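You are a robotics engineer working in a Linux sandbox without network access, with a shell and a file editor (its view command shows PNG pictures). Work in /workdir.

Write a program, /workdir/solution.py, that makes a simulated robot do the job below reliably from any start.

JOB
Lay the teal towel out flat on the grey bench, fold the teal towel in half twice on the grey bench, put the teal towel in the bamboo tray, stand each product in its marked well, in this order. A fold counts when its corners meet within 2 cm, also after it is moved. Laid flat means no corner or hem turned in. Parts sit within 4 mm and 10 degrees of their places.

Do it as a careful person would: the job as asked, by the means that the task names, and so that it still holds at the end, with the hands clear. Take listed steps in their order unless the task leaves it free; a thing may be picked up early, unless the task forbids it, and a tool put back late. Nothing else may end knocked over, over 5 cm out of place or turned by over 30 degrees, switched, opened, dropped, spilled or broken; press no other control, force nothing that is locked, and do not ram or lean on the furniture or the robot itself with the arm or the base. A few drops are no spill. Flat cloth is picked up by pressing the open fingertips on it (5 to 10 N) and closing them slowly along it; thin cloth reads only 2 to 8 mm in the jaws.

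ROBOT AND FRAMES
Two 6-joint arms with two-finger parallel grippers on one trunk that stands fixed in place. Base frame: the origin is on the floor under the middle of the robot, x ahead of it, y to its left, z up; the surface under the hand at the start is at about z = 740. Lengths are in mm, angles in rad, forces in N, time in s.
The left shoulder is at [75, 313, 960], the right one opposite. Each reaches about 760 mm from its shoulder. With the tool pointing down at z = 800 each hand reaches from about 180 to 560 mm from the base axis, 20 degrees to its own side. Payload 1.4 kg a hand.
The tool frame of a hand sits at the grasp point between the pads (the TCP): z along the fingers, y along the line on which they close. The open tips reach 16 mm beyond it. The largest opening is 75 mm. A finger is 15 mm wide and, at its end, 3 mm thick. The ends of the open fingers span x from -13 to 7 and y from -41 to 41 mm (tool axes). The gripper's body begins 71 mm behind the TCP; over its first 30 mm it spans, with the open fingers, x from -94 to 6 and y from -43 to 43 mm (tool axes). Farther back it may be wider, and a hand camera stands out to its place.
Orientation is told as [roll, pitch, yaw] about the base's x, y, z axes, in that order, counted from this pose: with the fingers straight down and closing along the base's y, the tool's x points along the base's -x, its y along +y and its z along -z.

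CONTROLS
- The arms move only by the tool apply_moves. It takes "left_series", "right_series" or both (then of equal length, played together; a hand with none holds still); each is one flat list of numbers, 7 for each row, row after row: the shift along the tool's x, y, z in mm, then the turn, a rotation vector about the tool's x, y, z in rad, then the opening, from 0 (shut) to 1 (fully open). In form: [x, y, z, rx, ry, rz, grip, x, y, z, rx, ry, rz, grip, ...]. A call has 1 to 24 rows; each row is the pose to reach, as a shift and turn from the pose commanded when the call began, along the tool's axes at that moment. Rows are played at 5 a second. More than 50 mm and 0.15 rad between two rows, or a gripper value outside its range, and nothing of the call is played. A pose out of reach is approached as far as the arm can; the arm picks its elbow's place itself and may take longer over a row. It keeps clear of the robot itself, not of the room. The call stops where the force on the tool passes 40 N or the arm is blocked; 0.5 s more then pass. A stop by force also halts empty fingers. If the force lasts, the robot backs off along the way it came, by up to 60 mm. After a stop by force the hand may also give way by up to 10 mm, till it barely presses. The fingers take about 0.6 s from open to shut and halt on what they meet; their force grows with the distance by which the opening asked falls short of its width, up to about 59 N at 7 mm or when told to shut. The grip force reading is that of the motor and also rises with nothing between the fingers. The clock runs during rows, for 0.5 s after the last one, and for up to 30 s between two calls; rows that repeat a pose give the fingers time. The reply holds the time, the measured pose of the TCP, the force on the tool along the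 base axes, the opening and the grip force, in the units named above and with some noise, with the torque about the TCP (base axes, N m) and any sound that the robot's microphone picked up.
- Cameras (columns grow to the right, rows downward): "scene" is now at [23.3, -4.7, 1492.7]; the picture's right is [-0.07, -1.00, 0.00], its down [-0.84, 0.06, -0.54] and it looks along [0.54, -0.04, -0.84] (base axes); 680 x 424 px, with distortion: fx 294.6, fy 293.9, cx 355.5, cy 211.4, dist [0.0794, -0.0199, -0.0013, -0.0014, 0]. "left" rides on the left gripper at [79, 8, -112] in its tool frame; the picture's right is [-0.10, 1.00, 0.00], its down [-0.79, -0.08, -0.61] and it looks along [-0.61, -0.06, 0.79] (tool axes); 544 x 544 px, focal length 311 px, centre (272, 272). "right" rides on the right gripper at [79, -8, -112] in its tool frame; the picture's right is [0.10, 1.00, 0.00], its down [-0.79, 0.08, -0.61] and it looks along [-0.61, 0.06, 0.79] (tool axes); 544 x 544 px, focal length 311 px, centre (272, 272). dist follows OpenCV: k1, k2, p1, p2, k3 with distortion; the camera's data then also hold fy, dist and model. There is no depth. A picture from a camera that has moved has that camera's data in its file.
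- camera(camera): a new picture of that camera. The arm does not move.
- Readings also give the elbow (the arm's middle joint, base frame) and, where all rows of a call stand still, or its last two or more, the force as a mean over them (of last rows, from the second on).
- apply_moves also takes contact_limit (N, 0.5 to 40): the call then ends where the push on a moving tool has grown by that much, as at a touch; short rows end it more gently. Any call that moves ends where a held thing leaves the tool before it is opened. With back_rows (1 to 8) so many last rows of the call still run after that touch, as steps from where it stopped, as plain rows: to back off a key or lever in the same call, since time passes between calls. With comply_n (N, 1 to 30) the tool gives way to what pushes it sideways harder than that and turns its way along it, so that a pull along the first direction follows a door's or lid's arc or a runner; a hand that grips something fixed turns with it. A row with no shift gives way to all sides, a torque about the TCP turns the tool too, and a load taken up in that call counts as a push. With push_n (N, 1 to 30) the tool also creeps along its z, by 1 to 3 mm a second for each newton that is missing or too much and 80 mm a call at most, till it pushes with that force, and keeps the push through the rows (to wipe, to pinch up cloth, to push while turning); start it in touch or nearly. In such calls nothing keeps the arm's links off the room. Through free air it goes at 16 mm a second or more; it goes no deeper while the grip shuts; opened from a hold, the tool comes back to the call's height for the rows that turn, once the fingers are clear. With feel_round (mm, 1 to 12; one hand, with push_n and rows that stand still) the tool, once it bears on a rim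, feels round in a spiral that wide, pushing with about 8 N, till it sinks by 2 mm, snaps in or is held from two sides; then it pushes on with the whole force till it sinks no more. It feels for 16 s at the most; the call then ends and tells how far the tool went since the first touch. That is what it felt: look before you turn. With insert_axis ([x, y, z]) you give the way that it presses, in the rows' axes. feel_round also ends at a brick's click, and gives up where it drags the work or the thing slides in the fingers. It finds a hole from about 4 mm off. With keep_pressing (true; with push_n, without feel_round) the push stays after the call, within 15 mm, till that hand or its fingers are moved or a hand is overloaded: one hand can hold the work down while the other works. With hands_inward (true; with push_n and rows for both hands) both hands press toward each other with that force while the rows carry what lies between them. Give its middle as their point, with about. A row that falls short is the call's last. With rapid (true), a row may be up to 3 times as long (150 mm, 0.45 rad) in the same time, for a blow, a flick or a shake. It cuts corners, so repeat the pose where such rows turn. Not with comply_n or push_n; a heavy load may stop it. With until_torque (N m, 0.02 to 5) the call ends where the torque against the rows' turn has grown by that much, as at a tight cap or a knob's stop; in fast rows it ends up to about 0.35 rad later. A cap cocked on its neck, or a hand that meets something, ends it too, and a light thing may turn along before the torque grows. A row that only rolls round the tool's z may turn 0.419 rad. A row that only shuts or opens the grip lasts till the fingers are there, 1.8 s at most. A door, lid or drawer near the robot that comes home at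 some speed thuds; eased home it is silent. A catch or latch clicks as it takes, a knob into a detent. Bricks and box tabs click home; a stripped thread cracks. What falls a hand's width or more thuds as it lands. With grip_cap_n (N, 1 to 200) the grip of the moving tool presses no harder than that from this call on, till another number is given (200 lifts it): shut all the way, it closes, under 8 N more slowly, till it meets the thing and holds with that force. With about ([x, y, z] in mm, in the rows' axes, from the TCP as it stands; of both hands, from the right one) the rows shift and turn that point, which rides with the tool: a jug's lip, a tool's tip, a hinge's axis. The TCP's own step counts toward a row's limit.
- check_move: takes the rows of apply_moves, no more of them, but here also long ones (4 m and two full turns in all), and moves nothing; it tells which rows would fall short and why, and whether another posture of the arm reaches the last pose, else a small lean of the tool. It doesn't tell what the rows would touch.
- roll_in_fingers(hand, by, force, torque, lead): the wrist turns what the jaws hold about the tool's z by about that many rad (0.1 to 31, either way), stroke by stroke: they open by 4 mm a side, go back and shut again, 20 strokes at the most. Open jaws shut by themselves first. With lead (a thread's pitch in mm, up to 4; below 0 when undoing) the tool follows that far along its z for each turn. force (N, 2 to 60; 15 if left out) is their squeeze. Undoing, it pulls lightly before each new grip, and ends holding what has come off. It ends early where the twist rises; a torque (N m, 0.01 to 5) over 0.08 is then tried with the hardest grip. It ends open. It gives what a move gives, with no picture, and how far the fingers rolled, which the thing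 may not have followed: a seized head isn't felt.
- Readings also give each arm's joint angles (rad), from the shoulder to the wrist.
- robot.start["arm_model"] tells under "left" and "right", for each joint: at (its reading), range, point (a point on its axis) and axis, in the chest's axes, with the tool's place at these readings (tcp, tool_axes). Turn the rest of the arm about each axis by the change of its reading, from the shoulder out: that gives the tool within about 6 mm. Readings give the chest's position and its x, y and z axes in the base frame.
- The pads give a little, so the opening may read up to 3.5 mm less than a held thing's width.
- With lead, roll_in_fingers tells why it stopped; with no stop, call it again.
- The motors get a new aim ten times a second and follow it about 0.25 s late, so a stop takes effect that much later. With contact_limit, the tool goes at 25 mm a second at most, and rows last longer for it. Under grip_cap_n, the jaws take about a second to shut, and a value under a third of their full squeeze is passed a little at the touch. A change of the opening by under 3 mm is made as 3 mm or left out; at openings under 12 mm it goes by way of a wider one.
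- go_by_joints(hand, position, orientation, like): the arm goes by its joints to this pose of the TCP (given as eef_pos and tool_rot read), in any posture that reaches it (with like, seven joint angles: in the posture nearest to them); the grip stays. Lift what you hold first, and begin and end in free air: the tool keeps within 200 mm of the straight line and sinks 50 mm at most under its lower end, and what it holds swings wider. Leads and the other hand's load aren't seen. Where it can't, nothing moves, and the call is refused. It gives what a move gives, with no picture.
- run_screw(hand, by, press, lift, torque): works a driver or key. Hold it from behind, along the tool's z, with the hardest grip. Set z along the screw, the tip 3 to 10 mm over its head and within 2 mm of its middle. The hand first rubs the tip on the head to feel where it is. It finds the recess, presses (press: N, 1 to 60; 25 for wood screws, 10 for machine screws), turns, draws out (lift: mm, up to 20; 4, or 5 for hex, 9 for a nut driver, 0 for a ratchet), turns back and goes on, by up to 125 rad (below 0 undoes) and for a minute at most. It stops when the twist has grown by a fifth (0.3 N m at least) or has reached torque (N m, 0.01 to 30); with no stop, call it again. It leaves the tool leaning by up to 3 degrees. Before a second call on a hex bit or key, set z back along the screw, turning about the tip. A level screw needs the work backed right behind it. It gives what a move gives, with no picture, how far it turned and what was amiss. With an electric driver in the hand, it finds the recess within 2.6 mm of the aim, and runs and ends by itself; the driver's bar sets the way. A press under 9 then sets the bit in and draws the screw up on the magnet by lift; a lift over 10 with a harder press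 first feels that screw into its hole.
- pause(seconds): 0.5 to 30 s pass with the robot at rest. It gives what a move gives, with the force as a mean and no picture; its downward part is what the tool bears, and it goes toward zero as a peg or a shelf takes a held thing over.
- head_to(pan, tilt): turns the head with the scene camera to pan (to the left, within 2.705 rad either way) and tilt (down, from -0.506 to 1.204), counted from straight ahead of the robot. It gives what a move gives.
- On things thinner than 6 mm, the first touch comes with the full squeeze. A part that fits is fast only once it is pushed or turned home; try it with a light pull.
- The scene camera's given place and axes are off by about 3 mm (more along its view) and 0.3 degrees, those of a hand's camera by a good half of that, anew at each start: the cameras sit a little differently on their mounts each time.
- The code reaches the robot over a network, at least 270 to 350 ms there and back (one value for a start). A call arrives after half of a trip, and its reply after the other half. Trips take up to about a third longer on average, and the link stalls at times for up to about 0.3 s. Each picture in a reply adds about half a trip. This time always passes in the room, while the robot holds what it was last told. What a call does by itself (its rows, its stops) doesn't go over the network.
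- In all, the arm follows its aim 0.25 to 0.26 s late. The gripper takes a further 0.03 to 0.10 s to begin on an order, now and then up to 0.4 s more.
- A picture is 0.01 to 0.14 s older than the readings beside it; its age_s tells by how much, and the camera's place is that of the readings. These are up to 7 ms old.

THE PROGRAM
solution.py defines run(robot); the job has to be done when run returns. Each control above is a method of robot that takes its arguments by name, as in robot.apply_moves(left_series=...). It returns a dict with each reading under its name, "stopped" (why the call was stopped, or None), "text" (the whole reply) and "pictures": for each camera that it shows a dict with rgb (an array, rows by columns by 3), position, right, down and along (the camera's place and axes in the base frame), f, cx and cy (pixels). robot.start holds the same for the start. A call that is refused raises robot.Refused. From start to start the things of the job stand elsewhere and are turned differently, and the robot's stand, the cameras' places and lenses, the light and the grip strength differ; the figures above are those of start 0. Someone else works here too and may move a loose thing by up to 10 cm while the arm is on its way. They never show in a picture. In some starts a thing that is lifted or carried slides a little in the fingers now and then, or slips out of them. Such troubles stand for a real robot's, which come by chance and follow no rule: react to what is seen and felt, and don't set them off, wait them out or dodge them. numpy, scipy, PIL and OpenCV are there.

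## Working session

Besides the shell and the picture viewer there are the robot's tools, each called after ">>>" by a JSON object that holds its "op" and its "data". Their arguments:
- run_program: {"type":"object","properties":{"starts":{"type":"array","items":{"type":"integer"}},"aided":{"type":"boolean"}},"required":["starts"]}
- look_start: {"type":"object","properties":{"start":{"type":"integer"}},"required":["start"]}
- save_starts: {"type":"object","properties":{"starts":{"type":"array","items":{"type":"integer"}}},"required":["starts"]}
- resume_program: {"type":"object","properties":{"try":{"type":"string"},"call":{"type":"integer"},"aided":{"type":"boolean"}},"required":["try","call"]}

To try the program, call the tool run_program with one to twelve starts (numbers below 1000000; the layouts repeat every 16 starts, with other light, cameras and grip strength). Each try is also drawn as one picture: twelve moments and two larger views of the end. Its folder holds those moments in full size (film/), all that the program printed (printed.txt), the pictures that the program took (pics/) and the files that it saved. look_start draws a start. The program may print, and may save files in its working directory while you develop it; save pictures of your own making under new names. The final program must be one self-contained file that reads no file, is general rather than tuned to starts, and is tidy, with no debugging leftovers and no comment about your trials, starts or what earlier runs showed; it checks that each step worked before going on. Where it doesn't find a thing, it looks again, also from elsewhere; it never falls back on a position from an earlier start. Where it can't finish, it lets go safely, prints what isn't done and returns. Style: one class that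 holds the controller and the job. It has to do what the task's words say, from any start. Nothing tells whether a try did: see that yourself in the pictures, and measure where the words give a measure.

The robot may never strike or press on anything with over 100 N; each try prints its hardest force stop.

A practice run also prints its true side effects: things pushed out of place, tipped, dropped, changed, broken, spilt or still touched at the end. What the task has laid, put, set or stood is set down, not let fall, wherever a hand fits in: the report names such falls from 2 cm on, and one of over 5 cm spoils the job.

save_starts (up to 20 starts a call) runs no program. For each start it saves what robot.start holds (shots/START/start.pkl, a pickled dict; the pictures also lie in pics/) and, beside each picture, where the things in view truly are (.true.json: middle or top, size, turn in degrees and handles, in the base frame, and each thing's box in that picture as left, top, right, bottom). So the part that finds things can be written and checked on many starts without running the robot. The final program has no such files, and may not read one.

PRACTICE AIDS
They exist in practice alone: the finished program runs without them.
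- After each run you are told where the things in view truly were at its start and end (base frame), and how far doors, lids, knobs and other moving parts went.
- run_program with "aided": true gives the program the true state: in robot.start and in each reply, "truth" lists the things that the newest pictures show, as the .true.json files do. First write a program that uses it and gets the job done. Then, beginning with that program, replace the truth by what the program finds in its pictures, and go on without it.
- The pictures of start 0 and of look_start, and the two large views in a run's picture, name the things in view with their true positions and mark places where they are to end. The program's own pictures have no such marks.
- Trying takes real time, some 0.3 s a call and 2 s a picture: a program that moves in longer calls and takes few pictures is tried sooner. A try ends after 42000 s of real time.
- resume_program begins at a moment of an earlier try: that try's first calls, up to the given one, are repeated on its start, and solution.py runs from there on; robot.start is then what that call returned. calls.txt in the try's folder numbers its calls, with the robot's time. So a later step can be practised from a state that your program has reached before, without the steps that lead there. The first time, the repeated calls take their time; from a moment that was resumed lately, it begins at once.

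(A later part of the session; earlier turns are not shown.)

```bash
cd /workdir; cat src/a_head.py src/b_arm.py
```

```text
"""Lay the towel flat, fold it twice, put it in the tray and stand the products in the caddy.

Lengths are in mm and angles in degrees, unless a name or comment says otherwise. A pose is a pair
(position, rotation matrix) in the base frame. The job thinks in true poses: the arms' joint offsets
are measured with the cameras first, and every command and reading is corrected for them.
"""
from contextlib import suppress
from functools import cache
from itertools import permutations, product

import cv2
import numpy as np
from scipy.ndimage import gaussian_filter1d, minimum_filter1d
from scipy.spatial.transform import Rotation

HANDS = ("left", "right")
SIDE = {"left": 1, "right": -1}
UP = np.array([0.0, 0.0, 1.0])
TOOL_DOWN = np.diag([-1.0, 1.0, -1.0])
TIP = 16.0          # the fingertips reach this far beyond the TCP
OPEN = 75.0
BENCH = 740.0
CLOTH = 745.0       # the top of one layer of towel
SAFE = 912.0        # from this height a hand and what it holds pass over the tallest product
DECK = (155, 865)   # the robot's own deck ends at this x and this z
NEAREST = 243.0     # the least x at which the fingers can pinch
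TOWEL = 315.0
TRAY_FLOOR = 745.0
CADDY_TOP = 760.0
WELL_FLOOR = 747.0
WOOD = np.array([0.80, 0.56, 0.31])  # colours are relative to the bench's grey

# Balls (x, y, z, radius) in the tool frame that cover the camera, the wrist and the gripper's body.
BALLS = np.array([[92, 0, -115, 20], [-44, 0, -166, 42], [-44, 0, -110, 42],
                  [-5, 28, -80, 18], [-5, -28, -80, 18], [-85, 28, -80, 18], [-85, -28, -80, 18]])

# By the number of layers: where a corner is pinched (along and across), the opening, the fingers' roll, how much
# that grows as they close, their least tilt, and the least gap that shows all the layers to be in the jaws.
PINCHES = {1: (19, 16, 42, 5, 0, 0, 0), 2: (13, 21, 54, 10, 20, 35, 3.2), 4: (6, 76, 48, 18, 20, 0, 5.3)}
# By the number of layers and the hand: how far short of the near corner the hand lets go, how far inwards, and how
# far the arm is to yield as it presses the flap down. The first fold is laid a little askew, as the outer layer
# loses that much on its longer way round the second.
FOLDS = {1: {"right": (26, -8, -5), "left": (36, 5, -5)}, 2: {"right": (27, -1, 4), "left": (27, -14, 8)}}
NEAT = 19.5         # corners that look no farther apart than this meet within 2 cm
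ATTEMPTS = 12

SPINS = range(-180, 180, 20)  # the grasps that are considered for a product
TILTS = (0, 10, 20, 30, 35, 40, 45, 50, 55, 60)
ANY_TILTS = range(-130, 131, 10)
TIGHT = -10         # the least clearance of a grasp that is tried
NUDGES = ((0, 0), (-1.2, 0), (1.5, 0), (0, 0), (-3, 0), (3, 0), (0, 1.5), (0, -1.5))  # ahead and aside, try by try
GRIP = 30           # N
# The hand camera's views of things near the left arm and far from it: distance, yaw, tilt and roll.
NEAR_VIEWS = [(260, 70, 20, 0), (260, 0, 20, 0), (260, -70, 20, 0)]
FAR_VIEWS = [(280, -60, 20, 30), (340, 0, 35, 0), (280, 60, 20, -30)]

# Each product's radius and height, the radius of its cap and the cap's colour.
SHAPES = {
    "cleanser": (16, 88, 11.2, (1.15, 1.10, 1.05)),
    "toner": (14, 80, 9.8, (1.15, 0.60, 0.80)),
    "serum": (12, 66, 8.4, (1.00, 0.48, 0.16)),
    "mask": (21, 42, 20.7, (0.42, 0.90, 0.58)),
    "cream": (18, 40, 17.7, (0.60, 0.38, 0.80)),
    "eye gel": (9.5, 56, 6.6, (0.33, 0.53, 0.85)),
}

# Each product's well in the caddy's frame (x, y, radius) and the colour of the well's label.
WELLS = {
    "cleanser": (-64, 38.3, 17.2, (1.12, 1.06, 1.00)),
    "toner": (0, 38.3, 15.2, (0.95, 0.42, 0.52)),
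    "serum": (64, 38.3, 13.2, (0.95, 0.40, 0.12)),
    "mask": (-64, -23.9, 22.2, (0.35, 0.75, 0.45)),
    "cream": (0, -23.9, 19.2, (0.60, 0.37, 0.72)),
    "eye gel": (64, -23.9, 10.7, (0.30, 0.45, 0.75)),
}


# ------------------------------------------------------------------ geometry

def heading(angle):
    return np.array([np.cos(np.radians(angle)), np.sin(np.radians(angle)), 0.0])


def bearing(v):
    return np.degrees(np.arctan2(v[1], v[0]))


def unit(v):
    return v / np.maximum(np.linalg.norm(v, axis=-1, keepdims=True), 1e-9)


def at_height(p, z):
    return np.array([p[0], p[1], z], float)


def turn(vector):
    return Rotation.from_rotvec(vector).as_matrix()


def rotvec(R):
    return Rotation.from_matrix(R).as_rotvec()


def halfway(R, S):
    return turn(rotvec(S @ R.T) / 2) @ R


def swing(a, b):
    """The least rotation that takes the direction a to b."""
    return turn(unit(np.cross(a, b)) * np.arccos(np.clip(unit(a) @ unit(b), -1, 1)))


def wrapped(angle):
    return (angle + 180) % 360 - 180


def squared(angle):
    """The angle from the nearest of the base's axes."""
    return (angle + 45) % 90 - 45


def facing(yaw=0.0, tilt=0.0, roll=0.0):
    """A tool orientation. With a positive tilt the fingers point towards yaw, away from the camera."""
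    return Rotation.from_euler("ZYX", [yaw, -tilt, roll], degrees=True).as_matrix() @ TOOL_DOWN


def leaning(R, towards, angle):
    """R with the fingers swung by angle towards a bearing."""
    return turn(np.radians(angle) * heading(towards - 90)) @ R


def by_tips(p, R):
    """The pose that puts the middle of the fingertips at p."""
    return np.asarray(p, float) - TIP * R[:, 2], R


def in_base(tool, held):
    """A product's pose in the base frame, from the tool's pose and its own in the tool's frame."""
    p, R = tool
    return np.r_[p + R @ held[:3], R @ held[3:]]


def in_tool(tool, pose):
    p, R = tool
    return np.r_[(pose[:3] - p) @ R, pose[3:] @ R]


def arm_base(hand):
    return np.array([60.0, 300.0 * SIDE[hand], 960.0])


def arm_joints(hand, p, R):
    """A point on each joint's axis, the axes, the share of each of the arm's ten errors (six offsets and
    four gains) in each joint's angle, and the angle that is left to the nearest joint limit."""
    base = arm_base(hand)
    wrist = p - 166.5 * R[:, 2] - 44.3 * R[:, 0]
    out = heading(bearing(wrist - base))
    across = np.cross(UP, out)
    pitch = np.arctan2(R[:, 2] @ out, R[2, 2]) % (2 * np.pi)
    link = out * np.sin(pitch) + UP * np.cos(pitch)
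    shoulder, knuckle = base + 20 * out, wrist - 73.8 * link
    span = knuckle - shoulder
    bend = np.arccos(np.clip((span @ span - 264 ** 2 - 252.2 ** 2) / (2 * 264 * 252.2), -1, 1))
    lift = np.arctan2(span @ out, span[2]) - np.arctan2(252.2 * np.sin(bend), 264 + 252.2 * np.cos(bend))
    elbow = shoulder + 264 * (out * np.sin(lift) + UP * np.cos(lift))
    normal = np.cross(across, link)
    roll = np.arctan2(R[:, 0] @ np.cross(R[:, 2], normal), R[:, 0] @ normal)
    spare = min(1.536 - abs(pitch - lift - bend - 0.24), 2.06 - abs(roll), 2.8 - bend,
                (510 - np.linalg.norm(span)) / 150)
    gains = np.eye(6, 4) * [np.arctan2(out[1], out[0]), lift - 0.6, bend - 1.5, pitch - lift - bend - 0.8]
    return (np.array([base, shoulder, elbow, knuckle, wrist, wrist]),
            np.array([UP, across, across, across, -normal, R[:, 2]]), np.c_[np.eye(6), gains], np.degrees(spare))


def wrist_balls(hand, p, R):
    """Balls (x, y, z, radius) that cover the hand, the wrist and its motors."""
    pivots, axes, _, _ = arm_joints(hand, p, R)
    return np.r_[np.c_[BALLS[:, :3] @ R.T + p, BALLS[:, 3]],
                 [[*(pivots[4] + 72 * axes[4]), 40], [*pivots[3], 45], [*(0.7 * pivots[3] + 0.3 * pivots[2]), 40]]]


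def hand_balls(opening):
    """Balls (x, y, z, radius) in the tool frame that cover the hand closely; the fingers' ends come first."""
    fingers = [(x, side * (opening / 2 + y), z, 2) for z, thick, back in
               ((15, 2, -7), (0, 6, -22), (-16, 11, -40), (-32, 17, -59), (-50, 25, -80), (-70, 25, -80))
               for side in (-1, 1) for x in (5, back / 2, back) for y in (1, thick)]
    body = [(x, y, z, 12) for x in (-6, -44, -82) for y in (-31, -10, 10, 31) for z in (-83, -105)]
    return np.r_[fingers, body, [(x, 0, -108, 12) for x in (15, 35, 55)], BALLS[:3]]


def project(view, points):
    """Pixels of points; points behind the camera land far outside the picture."""
    x, y, z = np.moveaxis((np.asarray(points, float) - view["eye"]) @ view["axes"], -1, 0)
    x, y = (np.where(z > 10, v / np.maximum(z, 10), 9).clip(-2, 2) for v in (x, y))
    k1, k2, p1, p2 = view["dist"][:4]
    r = x * x + y * y
    s = 1 + k1 * r + k2 * r * np.minimum(r, 2.5)
    return np.stack([x * s + 2 * p1 * x * y + p2 * (r + 2 * x * x),
                     y * s + 2 * p2 * x * y + p1 * (r + 2 * y * y)], -1) * view["focal"] + view["centre"]


def locate(view, pixels, z):
    """The points at height z that show at these pixels."""
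    aim = (np.asarray(pixels, float) - view["centre"]) / view["focal"]
    ray = aim.copy()
    for _ in range(8):
        points = view["eye"] + 100 * np.concatenate([ray, np.ones_like(ray[..., :1])], -1) @ view["axes"].T
        ray += aim - (project(view, points) - view["centre"]) / view["focal"]
    rays = points - view["eye"]
    return view["eye"] + rays * ((z - view["eye"][2]) / np.minimum(rays[..., 2], -1e-6))[..., None]


def sample(image, pixels, outside=0):
    """Image values at an array of pixels with two leading dimensions."""
    return cv2.remap(image, pixels.astype("f4"), None, cv2.INTER_LINEAR, borderValue=(outside,) * 3)


def relative(pose, points):
    """Points of the base frame in a thing's own frame."""
    return placed((0, 0, -pose[2]), points - at_height(pose, 0))


def ground(x0, x1, y0, y1, z, step):
    """A level grid of points: its columns run along x and its rows along y."""
    x, y = np.meshgrid(np.arange(x0, x1, step), np.arange(y0, y1, step))
    return np.dstack([x, y, np.full(x.shape, z)]).astype(float)


def placed(pose, points):
    """Points of a thing's own frame in the base frame; its pose is (x, y, yaw)."""
    return np.asarray(points, float) @ turn(np.radians(pose[2]) * UP).T + at_height(pose, 0)


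# ------------------------------------------------------------------ edge models
# An edge model is a list of (candidates, normal, contrast, coarse). Of the candidate points the one that lies
# outermost in a picture makes the edge; contrast weighs the colour step that is met going along the normal.

def box_edges(half, profile, contrast, spacing, margin, coarse=True, centre=(0, 0), sides=(0, 90, 180, 270)):
    edges = []
    for angle in sides:
        normal, along = heading(angle), heading(angle + 90)
        reach, length = abs(normal[:2] @ half), abs(along[:2] @ half) - margin
        for t in np.linspace(-length, length, max(3, int(2 * length / spacing))):
            points = [at_height(centre, z) + (reach + out) * normal + t * along for out, z in profile]
            edges.append(((points * 3)[:3], normal, contrast, coarse))
    return edges


def caddy_edges():
    edges = box_edges((100, 65), [(0, BENCH), (0, CADDY_TOP)], (-0.6, 0, 1), 8, 6)
    for x, y, radius, colour in WELLS.values():
        for normal in map(heading, range(0, 360, 12)):
            edges.append(([(x, y, CADDY_TOP) + radius * normal] * 3, normal, (1, 0.7, 0.3), False))
        edges += box_edges((25.2, 5.8), [(0, CADDY_TOP)], unit(WOOD - colour), 6, 3, False, (x, label_row(y)))
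    return edges


def label_row(well_y):
    return 13.8 if well_y > 0 else -54.9


def product_model(name):
    """A product as seen from the side, with x across, y towards the camera and z along its axis from its middle:
    points on its edges, the edges' directions, the end face that each needs in view, and points in its cap."""
    radius, height, cap, _ = SHAPES[name]
    top = height / 2
    edges = [((side * (radius if z < top - 21 else cap), 0, z), UP, 0)
             for side in (-1, 1) for z in np.r_[np.linspace(5 - top, top - 24, 5), top - 13, top - 5]]
    for angle in range(15, 360, 30):
        edges.append((cap * heading(angle) + top * UP, heading(angle + 90), angle > 180))
    for angle in range(30, 360, 60):
        edges.append(((radius - 0.7) * heading(angle) - top * UP, heading(angle + 90), -(angle > 180)))
    inside = [(x * cap, y * cap, top + z) for x, y, z in ((0, 0.3, -2), (-0.6, 0, -4), (0.6, 0, -4), (0, 1, -8))]
    return *(np.array(column, float) for column in zip(*edges)), np.array(inside)


def product_outline(name, pose, eye):
    """Points on a product's exact outline as seen from the eye, the outline's normals there, and each point's
    part: 0 for the sides, 1 for the foot and 2 for the cap's end."""
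    radius, height, cap, _ = SHAPES[name]
    axis = unit(pose[3:])
    across = unit(np.cross(eye - pose[:3], axis))
    towards = np.cross(axis, across)
    z = np.r_[3:height - 24:2, height - 11:height - 1:2][:, None]
    r = np.where(z < height - 24, radius, cap)
    sine = (r / ((eye - pose[:3]) @ towards)).clip(0, 1)
    normals = [sine * towards + side * np.sqrt(1 - sine ** 2) * across for side in (-1, 1)]
    points = [pose[:3] + (z - height / 2) * axis + r * normal for normal in normals]
    angles = np.radians(np.arange(4, 360, 8))[:, None]
    out = np.cos(angles) * across + np.sin(angles) * towards
    for end, r, rounding in ((-axis, radius, 2.0), (axis, cap, 0.8)):
        rim = pose[:3] + (height / 2 - rounding) * end + (r - rounding) * out
        outermost = ((eye - rim) * out).sum(1) * ((eye - rim) @ end) < 0
        normal = unit(np.cross(np.cross(axis, out), eye - rim))
        normal *= np.sign((normal * (out + end)).sum(1, keepdims=True))
        points.append((rim + rounding * normal)[outermost])
        normals.append(normal[outermost])
    return np.concatenate(points), np.concatenate(normals), np.repeat([0, 0, 1, 2], list(map(len, points)))


def underside(name, poses):
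    """The height of a product's lowest point."""
    x, y, z = unit(poses[..., 3:]).T
    return poses[..., 2] - SHAPES[name][1] / 2 * abs(z) - SHAPES[name][0] * np.hypot(x, y)


def righted(pose):
    """A product's pose, made upright if it nearly is."""
    return np.r_[pose[:3], UP] if pose[5] > 0.99 else pose


def chroma(rgb):
    log = np.log(np.asarray(rgb, "f4") + 0.06)
    return log - log.mean(-1, keepdims=True)


EDGES = {name: [np.array(column) for column in zip(*edges)] for name, edges in {
    "bench": box_edges((425, 596), [(0, BENCH)], (-0.3, -0.3, -0.3), 12, 15),
    "tray": box_edges((120, 120), [(0, BENCH), (0, BENCH + 20), (-2, BENCH + 22)], (-0.6, 0, 1), 8, 16),
    "caddy": caddy_edges(),
}.items()}
FURNITURE = list(EDGES)


class Unfinished(Exception):
    """A step of the job can't be completed."""


class Job:
    """The controller of the two arms and the job that it does."""

    def __init__(self, robot):
        self.robot = robot
        self.reading = robot.start
        self.errors = {hand: np.zeros(10) for hand in HANDS}  # of the joints' readings, see arm_joints
        self.mounts = {camera: np.zeros(6) for camera in HANDS + ("scene",)}
        self.sent = {hand: self.read_pose(hand) for hand in HANDS}  # the commanded poses, in the readings' terms
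        self.opening = {hand: OPEN for hand in HANDS}
        self.things = {}    # name: (x, y, yaw)
        self.products = {}  # name: middle and axis, as last seen
        self.stood = set()  # the products that are in their wells
        self.head = robot.start["head pan, tilt"]
        self.taken_at = None  # where the left hand can set down the product that it holds
        self.trails = 0     # how often the towel has been trailed over the bench
        self.lane = 0.0     # y of the middle of the free strip of bench in front of the robot

    # -------------------------------------------------------------- poses

    def read_pose(self, hand):
        angles = self.reading[hand + "_tool_rot"]
        return np.array(self.reading[hand + "_eef_pos"]), Rotation.from_euler("xyz", angles).as_matrix() @ TOOL_DOWN

    def true_pose(self, hand, p, R):
        """Where the tool truly is when it reads as (p, R)."""
        pivots, axes, shares, _ = arm_joints(hand, p, R)
        for pivot, twist in zip(pivots[::-1], turn(axes * (shares @ self.errors[hand])[:, None])[::-1]):
            p, R = pivot + twist @ (p - pivot), twist @ R
        return p, R

    def as_read(self, hand, p, R):
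        """How the tool reads when it truly is at (p, R)."""
        read_p, read_R = p, R
        for _ in range(4):
            true_p, true_R = self.true_pose(hand, read_p, read_R)
            read_p, read_R = read_p + p - true_p, turn(rotvec(R @ true_R.T @ read_R))
        return read_p, read_R

    def pose(self, hand):
        return self.true_pose(hand, *self.read_pose(hand))

    def aim(self, hand, shift=(0, 0, 0)):
        """The commanded pose, shifted."""
        p, R = self.true_pose(hand, *self.sent[hand])
        return p + shift, R

    def tips(self, hand):
        p, R = self.pose(hand)
        return p + TIP * R[:, 2]

    def gap(self, hand):
        return self.reading[hand + "_finger_gap"]

    def room(self, hand, p, R):
        """How well a pose keeps clear of the joint limits, the robot's deck and the bench; below zero it doesn't."""
        balls, radii = BALLS[:, :3] @ R.T + p, BALLS[:, 3]
        deck = np.maximum(balls[:, 0] - DECK[0], balls[:, 2] - DECK[1]) - radii
        return min(arm_joints(hand, *self.as_read(hand, p, R))[3], deck.min() / 2, (balls[:, 2] - radii - BENCH).min())

    def apart(self, poses):
        """How far the wrists keep from each other with the hands at these poses, or else where they are."""
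        a, b = (wrist_balls(hand, *self.as_read(hand, *poses.get(hand, self.aim(hand)))) for hand in HANDS)
        return (np.linalg.norm(a[:, None, :3] - b[:, :3], axis=2) - a[:, 3:] - b[:, 3]).min()

    def eased(self, hand, tips, R):
        """The pose with the fingertips at tips and, of the orientations near R that have room, the nearest."""
        out = bearing(np.asarray(tips) - arm_base(hand))
        best = (-np.inf, None)
        for twist, lean in sorted(product((0, 6, -6, 12, -12, 20, -20), (0, 7, -7, 14, -14, 21, 28, 36, 45)),
                                  key=np.linalg.norm):
            pose = by_tips(tips, leaning(turn(np.radians(twist) * UP) @ R, out, lean))
            room = self.room(hand, *pose)
            if room > 3:
                return pose
            best = max(best, (room, pose), key=lambda option: option[0])
        return best[1]

    def station(self, spots):
        """Poses for the hands' (fingertips, orientation): eased, and leaning inwards if the wrists would meet."""
        for lean in range(0, 36, 5):
            middle = np.mean([tips for tips, _ in spots.values()], 0)
            poses = {hand: self.eased(hand, tips, leaning(R, bearing(middle - tips), lean))
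                     for hand, (tips, R) in spots.items()}
            if len(poses) == 1 or self.apart(poses) > 35:
                break
        return poses

    # -------------------------------------------------------------- moving

    def play(self, rows, **options):
        """Play each hand's rows of (position, rotation, opening in mm). Tells whether they all ran."""
        for first in range(0, len(next(iter(rows.values()))), 24):
            series = {}
            for hand, own in rows.items():
                origin, frame = self.sent[hand]
                numbers = series[hand + "_series"] = []
                for p, R, self.opening[hand] in own[first:first + 24]:
                    p, R = self.sent[hand] = self.as_read(hand, p, R)
                    numbers += np.r_[(p - origin) @ frame, rotvec(frame.T @ R), self.opening[hand] / OPEN].tolist()
            self.reading = self.robot.apply_moves(**series, **options)
            ran = not self.reading["stopped"] and "out of reach" not in self.reading["text"]
            if not ran or "push_n" in options:
                self.sent.update({hand: self.read_pose(hand) for hand in rows})
            if not ran:
                return False
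        return True

    def move(self, paths, step=40, opening=None, rest=1, **options):
        """Move the hands together, each through its list of poses, in rows of at most step mm."""
        rows = {hand: [self.aim(hand)] for hand in paths}
        for poses in zip(*paths.values()):
            legs = {hand: (*rows[hand][-1], p - rows[hand][-1][0], rotvec(R @ rows[hand][-1][1].T))
                    for hand, (p, R) in zip(paths, poses)}
            count = 1 + int(max(max(np.linalg.norm(shift) / step, np.linalg.norm(twist) / 0.13)
                                for _, _, shift, twist in legs.values()))
            for hand, (p, R, shift, twist) in legs.items():
                rows[hand] += [(p + shift * i / count, turn(twist * i / count) @ R) for i in range(1, count + 1)]
        return self.play({hand: [(*pose, self.opening[hand] if opening is None else opening)
                                 for pose in own[1:] + own[-1:] * rest] for hand, own in rows.items()}, **options)

    def shift(self, hands, by, **options):
        return self.move({hand: [self.aim(hand, by)] for hand in hands}, **options)

    def carry(self, stations, **options):
        """Move through stations, each the (fingertips, orientation) of every hand that moves."""
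        poses = [self.station(spots) for spots in stations]
        return self.move({hand: [pose[hand] for pose in poses] for hand in poses[0]}, **options)

    def travel(self, poses, **options):
        """Take the hands to these poses by a way that passes over everything on the bench. Where the arms are
        stopped, they back away from the robot and from each other and try again."""
        for _ in range(3):
            stations = [{} for _ in range(6)]
            for hand, (p, R) in poses.items():
                start, start_R = self.aim(hand)
                start, end = start + TIP * start_R[:, 2], p + TIP * R[:, 2]
                middle_R = halfway(start_R, R)
                if np.linalg.norm(rotvec(R @ start_R.T)) > 2:  # the short way round may pass the wrist's stop
                    middle_R = facing(bearing((start + end) / 2 - arm_base(hand)), 20)
                turns = start_R, halfway(start_R, middle_R), middle_R, halfway(middle_R, R), R
                for station, tips, own_R in zip(stations, np.linspace(start, end, 5), turns):
                    station[hand] = at_height(tips, max(tips[2], SAFE - TIP)), own_R
                stations[-1][hand] = end, R
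            self.carry(stations, **options)
            off = max(np.linalg.norm(self.tips(hand) - tips) for hand, (tips, _) in stations[-1].items())
            if 12 < off < 35:
                self.sent.update({hand: self.read_pose(hand) for hand in poses})
                self.carry(stations[-1:], **options)
            if off < 35:
                return True
            for hand in poses:
                ahead = np.clip(340 - self.pose(hand)[0][0], -30, 45)
                self.shift([hand], (ahead, 15 * SIDE[hand], 25), step=15)
        return False

    def park(self, hands=HANDS):
        """Move the hands out of the scene camera's view of the bench."""
        places = {hand: np.array([260, 470 * SIDE[hand], 960]) for hand in hands}
        poses = {hand: (p, facing()) for hand, p in places.items() if np.linalg.norm(self.pose(hand)[0] - p) > 20}
        if poses:
            self.travel(poses, step=46)
```

```bash
cd /workdir; cat src/c_see.py src/d_towel.py
```

```text
    # -------------------------------------------------------------- pictures

    def look(self, camera):
        """A new picture, white-balanced on the bench, with the camera's true place."""
        picture = self.robot.camera(camera=camera)["pictures"][camera]
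        view = {
            "camera": camera,
            "given": (np.array(picture["position"], float),
                      np.array([picture[axis] for axis in ("right", "down", "along")], float).T),
            "focal": np.array([picture["f"], picture.get("fy", picture["f"])]),
            "centre": np.array([picture["cx"], picture["cy"]]) - 0.5,
            "dist": picture.get("dist", [0] * 5),
            "slack": np.zeros(6),
        }
        rgb = np.asarray(picture["rgb"], "f4")
        clear = np.ones(rgb.shape[:2], "u1")
        if camera in HANDS:
            view["read"] = self.read_pose(camera)
        self.aim_camera(view)
        for hand in HANDS:
            for part in self.arm_parts(hand, hand == camera):
                if hand == camera or ((part - view["eye"]) @ view["axes"][:, 2]).min() > 20:
                    cv2.fillConvexPoly(clear, cv2.convexHull(project(view, part).astype("i4")), 0)
        view["clear"] = clear.astype("f4")
        pixels = project(view, ground(200, 900, -500, 500, BENCH, 8))
        colours = sample(rgb, pixels)[sample(view["clear"], pixels) > 0.99]
        if len(colours) < 20:
            colours = rgb.reshape(-1, 3)
        darkest = colours.min(1)
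        view["rgb"] = rgb / np.median(colours[darkest >= 0.8 * np.percentile(darkest, 95)], 0).clip(20)
        return view

    def overlook(self):
        """A picture of the whole bench with the hands out of the way."""
        self.park()
        return self.look("scene")

    def arm_parts(self, hand, own_view):
        """Points whose convex hulls cover the arm; for its own camera only the gripper."""
        p, R = self.pose(hand)
        half = self.gap(hand) / 2
        parts = [[(x, y, z) for x in (12, -96) for y in (-46, 46) for z in (-66, -130)]]
        for side in (-1, 1):
            parts.append([(x, side * (half + y), 17) for x in (6, -8) for y in (-2, 4)]
                         + [(x, side * (half + y), z) for x in (12, -82) for y in (-2, 27) for z in (-48, -72)])
        parts = [np.array(part) @ R.T + p for part in parts]
        if not own_view:
            joints = [*arm_joints(hand, p, R)[0][1:5], R @ [-44, 0, -110] + p]
            links = [(*pair, 48) for pair in zip(joints, joints[1:])] + [(joints[3], R @ [92, 0, -115] + p, 24)]
            ball = unit(np.indices((3, 3, 3)).reshape(3, -1).T - 1.0)
            parts += [np.r_[a + radius * ball, b + radius * ball] for a, b, radius in links]
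        return parts

    def aim_camera(self, view):
        """Set the view's eye and axes from its given place and the calibration, and for a hand its true pose."""
        eye, axes = view["given"]
        camera = view["camera"]
        mount = self.mounts[camera]
        if camera in HANDS:
            p, R = view["read"]
            true_p, true_R = self.true_pose(camera, p, R)
            eye, axes = true_p + true_R @ R.T @ (eye - p), true_R @ R.T @ axes
        view["eye"] = eye + axes @ mount[:3] + view["slack"][:3]
        view["axes"] = turn(view["slack"][3:]) @ axes @ turn(mount[3:])
        if camera in HANDS:
            twist = turn(view["slack"][3:])
            view["tool"] = eye + view["slack"][:3] + twist @ (true_p - eye), twist @ true_R

    # -------------------------------------------------------------- fitting edge models to pictures

    def trace(self, view, spots, across, span, contrast=None):
        """Search span pixels to each side of these spots for an edge with the given contrast, or with any. Gives
        the edges' pixels, their strengths (0 where there is none), and where the spot is in plain view."""
        step = max(0.5, span / 20)
        offsets = np.arange(-span - 3 * step, span + 3.1 * step, step)
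        pixels = spots[:, None] + offsets[:, None] * across[:, None]
        if ("light", step) not in view:
            view["light", step] = cv2.GaussianBlur(view["rgb"] ** 2, (0, 0), 1.4 * step)
        light = sample(view["light", step], pixels)
        clear = sample(view["clear"], pixels) > 0.99
        rise = (light[:, 4:] - light[:, :-4]) * (clear[:, 4:] & clear[:, :-4])[..., None]
        if contrast is None:
            weight = 0.7 / (light[:, 5:-1] + light[:, 1:-5] + 0.03)
            steps = [np.linalg.norm(weight * part, axis=2) for part in (rise[:, :-2], rise[:, 1:-1], rise[:, 2:])]
        else:
            steps = [(contrast[:, None] * part).sum(2) for part in (rise[:, :-2], rise[:, 1:-1], rise[:, 2:])]
        before, peak, after = steps
        offsets, rows = offsets[3:-3], np.arange(len(spots))
        strong = (peak >= before) & (peak > after) & (peak > 0.05) & (before > 0) & (after > 0)
        best = (strong * np.minimum(peak, 0.6 if contrast is None else 0.3) * (1 - 0.5 * (offsets / span) ** 2)).argmax(1)
        before, peak, after = before[rows, best], peak[rows, best], after[rows, best]
        shift = offsets[best] + step / 2 * (before - after) / np.minimum(before - 2 * peak + after, -1e-6)
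        visible = clear[:, len(offsets) // 2 + 3]
        return spots + shift[:, None] * across, peak * (strong[rows, best] & visible), visible

    def match_edges(self, view, name, span):
        """Search for a thing's expected edges; gives points, pixels and directions, and how many are in view."""
        candidates, normals, contrast, coarse = EDGES[name]
        if view["camera"] == "scene":
            span = min(span, 4)
        pose = self.things[name]
        candidates, normals = placed(pose, candidates), placed((0, 0, pose[2]), normals)
        spots = project(view, candidates)
        along = project(view, candidates[:, 0] + 0.1 * np.cross(UP, normals)) - spots[:, 0]
        across = unit(along[:, ::-1] * [1, -1])
        across *= np.sign(((project(view, candidates[:, 0] + 0.1 * normals) - spots[:, 0]) * across).sum(1))[:, None]
        outermost = np.arange(len(spots)), (spots * across[:, None]).sum(2).argmax(1)
        pixels, strength, visible = self.trace(view, spots[outermost], across, span, contrast)
        visible &= coarse | (span <= 8)
        if name == "bench" and view["camera"] == "scene":
            visible &= normals[:, 0] > -0.5  # the robot's own deck hides the near edge
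        found = visible & (strength > 0)
        return candidates[outermost][found], pixels[found], across[found], visible.sum()

    def fit(self, views, names, spans, calibrate=(), still=False, slack=1.0):
        """Fit the named things' edges to the views, by moving the things (unless they are still), each view's
        camera within its slack, and the cameras to calibrate. Gives each view's share of edges that match."""
        hands = [hand for hand in HANDS if hand in calibrate]
        blocks = {name: (self.things[name], np.array([30, 30, 10]) * (1e-5 if still else 1)) for name in names}
        for i, view in enumerate(views):
            blocks[i] = view["slack"], slack * np.repeat([1, 0.003], 3)
        for camera in calibrate:
            blocks["mount", camera] = self.mounts[camera], np.repeat([1.2, 0.002] if camera in HANDS else [2, 0.003], 3)
        for hand in hands:
            blocks["joints", hand] = self.errors[hand], [0.02, 0.05, 0.06, 0.07, 0.04, 0.04] + [0.015] * 4
        ends = np.cumsum([len(values) for values, _ in blocks.values()])
        columns = {key: slice(end - len(blocks[key][0]), end) for key, end in zip(blocks, ends)}
        prior = np.diag(1 / np.concatenate([sigma for _, sigma in blocks.values()]) ** 2)
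        for hand in hands:  # the joints' errors mostly cancel out at the fingertips
            p = np.array([400, 300 * SIDE[hand], 780])
            pivots, axes, shares, _ = arm_joints(hand, p, facing())
            shift = np.cross(axes, p - pivots).T @ shares / 5
            prior[columns["joints", hand], columns["joints", hand]] += shift.T @ shift
        counts = np.zeros((len(views), len(names), 2))
        for span in spans:
            matches = {(i, name): self.match_edges(view, name, span) for i, view in enumerate(views) for name in names}
            for _ in range(3):
                system = prior.copy()
                slope = prior @ np.concatenate([values * (key not in names) for key, (values, _) in blocks.items()])
                steps = {name: self.things[name].copy() for name in names}
                for (i, name), (points, pixels, across, visible) in matches.items():
                    error, rows = self.edge_errors(views[i], i, name, points, pixels, across, calibrate)
                    jacobian = np.zeros((len(error), len(prior)))
                    for key, part in rows.items():
                        jacobian[:, columns[key]] = part
                    weight = (1 + (error / (0.3 * span)) ** 2) ** -2 / (0.6 * span) ** 2
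                    system += jacobian.T @ (jacobian * weight[:, None])
                    slope += jacobian.T @ (weight * error)
                    counts[i, names.index(name)] = (abs(error) < 1).sum(), visible
                change = np.linalg.solve(system, -slope)
                for key, (values, _) in blocks.items():
                    values += change[columns[key]]
                for view in views:
                    self.aim_camera(view)
                for (i, name), (points, *rest) in matches.items():
                    matches[i, name] = placed(self.things[name], relative(steps[name], points)), *rest
        return counts[..., 0].sum(1) / np.maximum(counts[..., 1].sum(1), 40)

    def lock_on(self, view, names):
        """A first guess at an arm's errors: of several tries, the one whose edges fit its picture best."""
        hand, best = view["camera"], (-1, None)
        for pitch in np.radians([0, -3, 3]):
            for side in np.radians([0, -2.5, 2.5]):
                self.errors[hand][:] = np.r_[-0.45 * side, 0.7 * pitch, -0.9 * pitch, 1.2 * pitch, side, np.zeros(5)]
                self.mounts[hand][:] = view["slack"][:] = 0
                self.aim_camera(view)
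                share = self.fit([view], names, (24, 14, 8, 5, 3), [hand], still=True)[0]
                if share > best[0]:
                    best = share, self.errors[hand].copy()
        self.errors[hand][:] = best[1]
        self.mounts[hand][:] = view["slack"][:] = 0
        self.aim_camera(view)
        return best[0]

    def edge_errors(self, view, index, name, points, pixels, across, calibrate):
        """How far the points lie from their edges, in pixels, and how that changes with each block of unknowns."""
        error, *nudged = (((project(view, points + d) - pixels) * across).sum(1)
                          for d in np.vstack([np.zeros(3), 0.01 * np.eye(3)]))
        push = (np.array(nudged) - error).T / 0.01
        twist = np.cross(points - view["eye"], push)
        spin = np.radians(np.cross(points - at_height(self.things[name], 0), push)[:, 2])
        rows = {name: np.c_[push[:, :2], spin], index: -np.c_[push, twist]}
        camera = view["camera"]
        if camera in calibrate:
            rows["mount", camera] = -np.c_[push @ view["axes"], twist @ view["axes"]]
            if camera in HANDS:
                pivots, axes, shares, _ = arm_joints(camera, *view["read"])
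                rows["joints", camera] = -(np.cross(points[:, None] - pivots, push[:, None]) * axes).sum(2) @ shares
        return error, rows

    # -------------------------------------------------------------- finding the furniture

    def find_bench(self, view):
        """The bench's pose, from its far edge and its two side edges."""
        grid = ground(450, 1400, -1000, 1000, BENCH, 4)
        grey = sample(view["rgb"], project(view, grid)).min(2) > 0.5
        grey = cv2.morphologyEx(grey.astype("u1"), cv2.MORPH_OPEN, np.ones((9, 9)))
        outline = max(cv2.findContours(grey, cv2.RETR_EXTERNAL, cv2.CHAIN_APPROX_NONE)[0], key=cv2.contourArea)[:, 0]
        outline = grid[outline[:, 1], outline[:, 0]]
        best = (0, None)
        for yaw in np.arange(-20, 20.5, 0.5):
            x, y, _ = placed((0, 0, -yaw), outline).T
            xs, ys = np.arange(400, 800, 4), np.arange(-300, 300, 4)
            far = (abs(x - 425 - xs[:, None]) < 8).sum(1)
            sides = (abs(abs(y - ys[:, None]) - 595) < 8).sum(1)
            if far.max() + sides.max() > best[0]:
                centre = placed((0, 0, yaw), [xs[far.argmax()], ys[sides.argmax()], 0])
                best = far.max() + sides.max(), np.array([centre[0], centre[1], yaw])
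        return best[1]

    def find_wooden(self, view, name):
        """The pose of the tray or the caddy that fits a level view of the bench best, near the last one if any."""
        scale = 0.4

        def detail(rgb):
            log = np.log(rgb.astype("f4") + 0.06)
            layers = np.dstack([log.mean(2), 1.5 * (log[..., 0] - log[..., 1]), 1.5 * (log[..., 2] - log[..., 1])])
            wide = 12 if name == "caddy" else 30
            return cv2.GaussianBlur(layers, (0, 0), 2 * scale) - cv2.GaussianBlur(layers, (0, 0), wide * scale)

        size = 270 if name == "caddy" else 370
        window = (100, 1000, -750, 650)
        if name in self.things:
            window = self.things[name][[0, 0, 1, 1]] + np.array([-1, 1, -1, 1]) * (size / 2 + 115)
        grid = ground(*window, CADDY_TOP, 1 / scale)
        level = detail(sample(view["rgb"], project(view, grid), 0.8))
        patch = ground(-size / 2, size / 2, -size / 2, size / 2, 0, 1 / scale)
        best = (-1, None)
        for yaw in range(0, 360 if name == "caddy" else 90, 5):
            x, y, _ = np.moveaxis(placed((0, 0, -yaw), patch), -1, 0)
            model = np.full(patch.shape, 0.9)
            model[(abs(x) < 100) & (abs(y) < 65) if name == "caddy" else np.maximum(abs(x), abs(y)) < 120] = WOOD
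            for well_x, well_y, radius, colour in WELLS.values() if name == "caddy" else ():
                model[np.hypot(x - well_x, y - well_y) < radius] = WOOD / 2
                model[(abs(x - well_x) < 25.5) & (abs(y - label_row(well_y)) < 6)] = colour
            _, score, _, (column, row) = cv2.minMaxLoc(cv2.matchTemplate(level, detail(model), cv2.TM_CCORR_NORMED))
            if score > best[0]:
                best = score, np.array([*(grid[row, column, :2] + size / 2), yaw], float)
        return best[1]

    # -------------------------------------------------------------- calibrating

    def viewpoint(self, hand, target, distance, yaw=0, tilt=20, roll=0):
        """A pose from which the hand's camera sees the target clear of the fingers; yaw counts from the arm."""
        R = facing(bearing(target - arm_base(hand)) + yaw, tilt, roll)
        return target - R @ (distance * np.array([-0.22, 0, 0.975]) + [79, 8 * SIDE[hand], -112]), R

    def survey(self, names=("tray", "caddy")):
        """Find the tray or the caddy in the scene camera's picture, if need be with the head turned aside."""
        def fits(name):
            return name in self.things and self.fit([view], [name], (4, 4, 2))[0] > 0.45

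        pan, tilt = self.head
        known = {name: pose.copy() for name, pose in self.things.items()}
        for aside in (0, 0.3, -0.3):
            if aside:
                self.reading = self.robot.head_to(pan=pan + aside, tilt=tilt)
            view = self.overlook()
            if "bench" not in self.things:
                known["bench"] = self.things["bench"] = self.find_bench(view)
            for name in names:
                if not fits(name):
                    self.things[name] = self.find_wooden(view, name)
            missing = [name for name in names if not fits(name)]
            if not missing:
                break
            self.things = {name: pose.copy() for name, pose in known.items()}
        if aside:
            self.reading = self.robot.head_to(pan=pan, tilt=tilt)
        if missing:
            raise Unfinished(f"the {missing[0]} isn't to be seen")
        return view

    def calibrate(self):
        """Measure both arms' errors and the cameras' mounts from a few pictures of the furniture."""
        views = [self.survey()]
        self.fit(views, FURNITURE, (4, 4, 2))
        targets = {"left": at_height(self.things["caddy"], 760), "right": at_height(self.things["tray"], 760)}
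        angles = {"left": [(340, 0, 35, 0), (280, -60, 20, 30), (280, 60, 20, -30)],
                  "right": [(330, 0, 10, 0), (300, 80, 10, -20), (320, -40, 20, 20)]}
        for i in range(3):
            self.travel({hand: self.viewpoint(hand, targets[hand], *angles[hand][i]) for hand in HANDS})
            for hand in HANDS:
                views.append(self.look(hand))
                if i == 0:
                    self.lock_on(views[-1], FURNITURE)
        return self.fit(views, FURNITURE, (14, 8, 5, 3, 2, 2), HANDS + ("scene",))

    # -------------------------------------------------------------- seeing the towel

    def towel_outline(self, view, z=CLOTH - 1, folded=False):
        """The towel's outline at height z, anticlockwise in steps of 1 mm, and which of it is in plain view."""
        light = cv2.GaussianBlur(view["rgb"], (0, 0), 0.7) ** 2
        grid = ground(160, 900, -680, 520, z, 1.0)
        pixels = project(view, grid)
        red, green, blue = np.moveaxis(sample(light, pixels), -1, 0)
        clear = sample(view["clear"], pixels) > 0.99
        teal, sheen = ((green > ratio * red + 0.01) & (blue > 0.53 * green) & (blue < 1.4 * green) & clear
                       for ratio in (1.75, 1.2 if folded else 1.75))
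        teal = cv2.morphologyEx(teal.astype("u1"), cv2.MORPH_OPEN, np.ones((3, 3)))
        teal = cv2.morphologyEx(teal, cv2.MORPH_CLOSE, np.ones((41, 41))) & sheen  # cloth seen aslant looks pale
        outlines = cv2.findContours(teal, cv2.RETR_EXTERNAL, cv2.CHAIN_APPROX_NONE)[0]
        if not outlines or max(map(cv2.contourArea, outlines)) < 400:
            return None, None
        cells = max(outlines, key=cv2.contourArea)[::-1, 0]
        plain = cv2.erode(clear.astype("u1"), np.ones((7, 7)))[cells[:, 1], cells[:, 0]]
        points = gaussian_filter1d(grid[cells[:, 1], cells[:, 0]], 1.5, axis=0, mode="wrap")
        run = np.r_[0, np.linalg.norm(np.diff(points, axis=0), axis=1).cumsum()]
        steps = np.arange(0, run[-1])
        return np.array([np.interp(steps, run, column) for column in points.T]).T, np.interp(steps, run, plain) > 0.5

    def towel_corners(self, view, z=CLOTH - 1, folded=False):
        """The outline's corners as (point, inward bearing, merit), the most like a free corner of the towel first."""
        outline, plain = self.towel_outline(view, z, folded)
        if outline is None:
            return []
        ahead, behind = (unit(np.roll(outline, n, 0) - outline) for n in (-18, 18))
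        bend = np.degrees(np.arctan2(np.cross(ahead, behind)[:, 2], (ahead * behind).sum(1))) % 360
        corners = []
        for i in np.flatnonzero((bend == minimum_filter1d(bend, 25, mode="wrap")) & (bend < 140)):
            sides, lengths = [], []
            for way in (1, -1):
                index = (i + way * np.arange(5, 70)) % len(outline)
                seen = outline[index[:np.r_[plain[index], False].argmin()]]
                if len(seen) >= 10:
                    middle = seen[:20].mean(0)
                    along = np.linalg.svd(seen[:20] - middle)[2][0]
                    along *= np.sign(along @ (middle - outline[i]))
                    sides.append((middle, along))
                    lengths.append(np.r_[abs(np.cross(along, seen - middle)[:, 2]) < 3, False].argmin())
            if len(sides) == 2:
                (a, u), (b, v) = sides
                angle = (bearing(v) - bearing(u)) % 360
                point = a + u * np.cross(b - a, v)[2] / np.cross(u, v)[2] if 30 < angle < 150 else outline[i]
                blunt = np.linalg.norm(outline - point, axis=1).min()
                merit = min(lengths) / 2 - 0.7 * max(0, abs(angle - 90) - 8) - 5 * max(0, blunt - 3)
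                corners.append((point if blunt < 8 else outline[i], bearing(u) + angle / 2, merit))
        return sorted(corners, key=lambda corner: -corner[2])

    def towel_quad(self, view, layers=1):
        """The outline's four outermost points (near right, far right, far left, near left), the lengths of the
        sides that start at them, and the outline's share of the open towel's area."""
        outline, _ = self.towel_outline(view, BENCH + 4 * min(layers, 3))
        if outline is None:
            raise Unfinished("the towel isn't to be seen")
        angle = squared(cv2.minAreaRect(outline[:, :2].astype("f4"))[2])
        quad = np.array([outline[(outline @ heading(angle + a)).argmax()] for a in (-135, -45, 45, 135)])
        sides = np.linalg.norm(quad - np.roll(quad, -1, 0), axis=1)
        return quad, sides, cv2.contourArea(outline[:, :2].astype("f4")) / TOWEL ** 2

    def towel_end(self, view, near, outward, across, height):
        """Where the towel's side, seen from beside it, ends in the outward direction; None if not near the point.
        The end is measured in a plane that faces the camera, so that its height matters little."""
        outline, plain = self.towel_outline(view, BENCH + 2, True)
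        if outline is None:
            return None
        axes, origin = np.array([outward, across, UP]), at_height(near, BENCH)
        points, eye = (outline - origin) @ axes.T, axes @ (view["eye"] - origin)
        end = 0
        for window in (70, 32):
            side = points[abs(points[:, 0] - end + window) < window / 2, 1].min(initial=99)
            sight = np.array([0, side - eye[1], height - eye[2]])
            profile = eye + (points - eye) * ((sight @ sight) / ((points - eye) @ sight))[:, None]
            reach = np.where(np.hypot(profile[:, 1] - side, profile[:, 2] - height) < 16, profile[:, 0], -999)
            end = reach.max()
        return near + end * outward + side * across if np.hypot(end, side) < 60 and plain[reach.argmax()] else None

    def corner_spread(self, view, quad, index):
        """How far apart the layers' corners look at one corner of the folded towel, from a view straight down on it:
        the widest distance among the outline's corners there and the corner of the top layer."""
        grid = ground(-100, 35, -100, 35, 0, 0.5)
        points = quad[index] + grid[..., :2] @ unit(quad[index] - quad[[index - 1, index - 3]])
        log = cv2.GaussianBlur(np.log(sample(view["rgb"], project(view, points)) + 0.03), (0, 0), 1.3)
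        red, green, blue = np.moveaxis(log, -1, 0)
        teal = (green - red > 0.12) & (green - blue < 0.4) & (green - blue > -0.25)
        teal = cv2.morphologyEx(teal.astype("u1"), cv2.MORPH_OPEN, np.ones((3, 3)))
        if not teal[60:130, 60:130].any():
            return np.inf
        gx, gy = (cv2.Sobel(green - cv2.GaussianBlur(green, (0, 0), 3), -1, i, 1 - i) for i in (1, 0))
        lines = np.linalg.norm(cv2.GaussianBlur(np.dstack([gx * gx - gy * gy, 2 * gx * gy]), (0, 0), 2), axis=2)
        plain = cv2.distanceTransform(teal & (lines < 9 * np.median(lines[teal > 0])), cv2.DIST_L2, 5) > 8.5
        faces, pieces = (cv2.connectedComponents(mask.astype("u1"))[1] for mask in (plain, teal))
        top, whole = (grid[labels == np.bincount(labels[60:130, 60:130].ravel(), minlength=2)[1:].argmax() + 1]
                      for labels in (faces, pieces))
        if not len(top):
            return np.inf
        ends = np.array([whole[(whole @ heading(angle)).argmax()] for angle in range(-5, 96, 5)])
        sharp = (np.linalg.norm(ends[2:] - ends[:-2], axis=1) < 4) & (ends[1:-1].min(1) > -50)
        corners = np.r_[ends[1:-1][sharp], [top[(top @ heading(45)).argmax()] + (5.5, 3.5, 0)]]
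        return np.linalg.norm(corners[:, None] - corners, axis=2).max()
```

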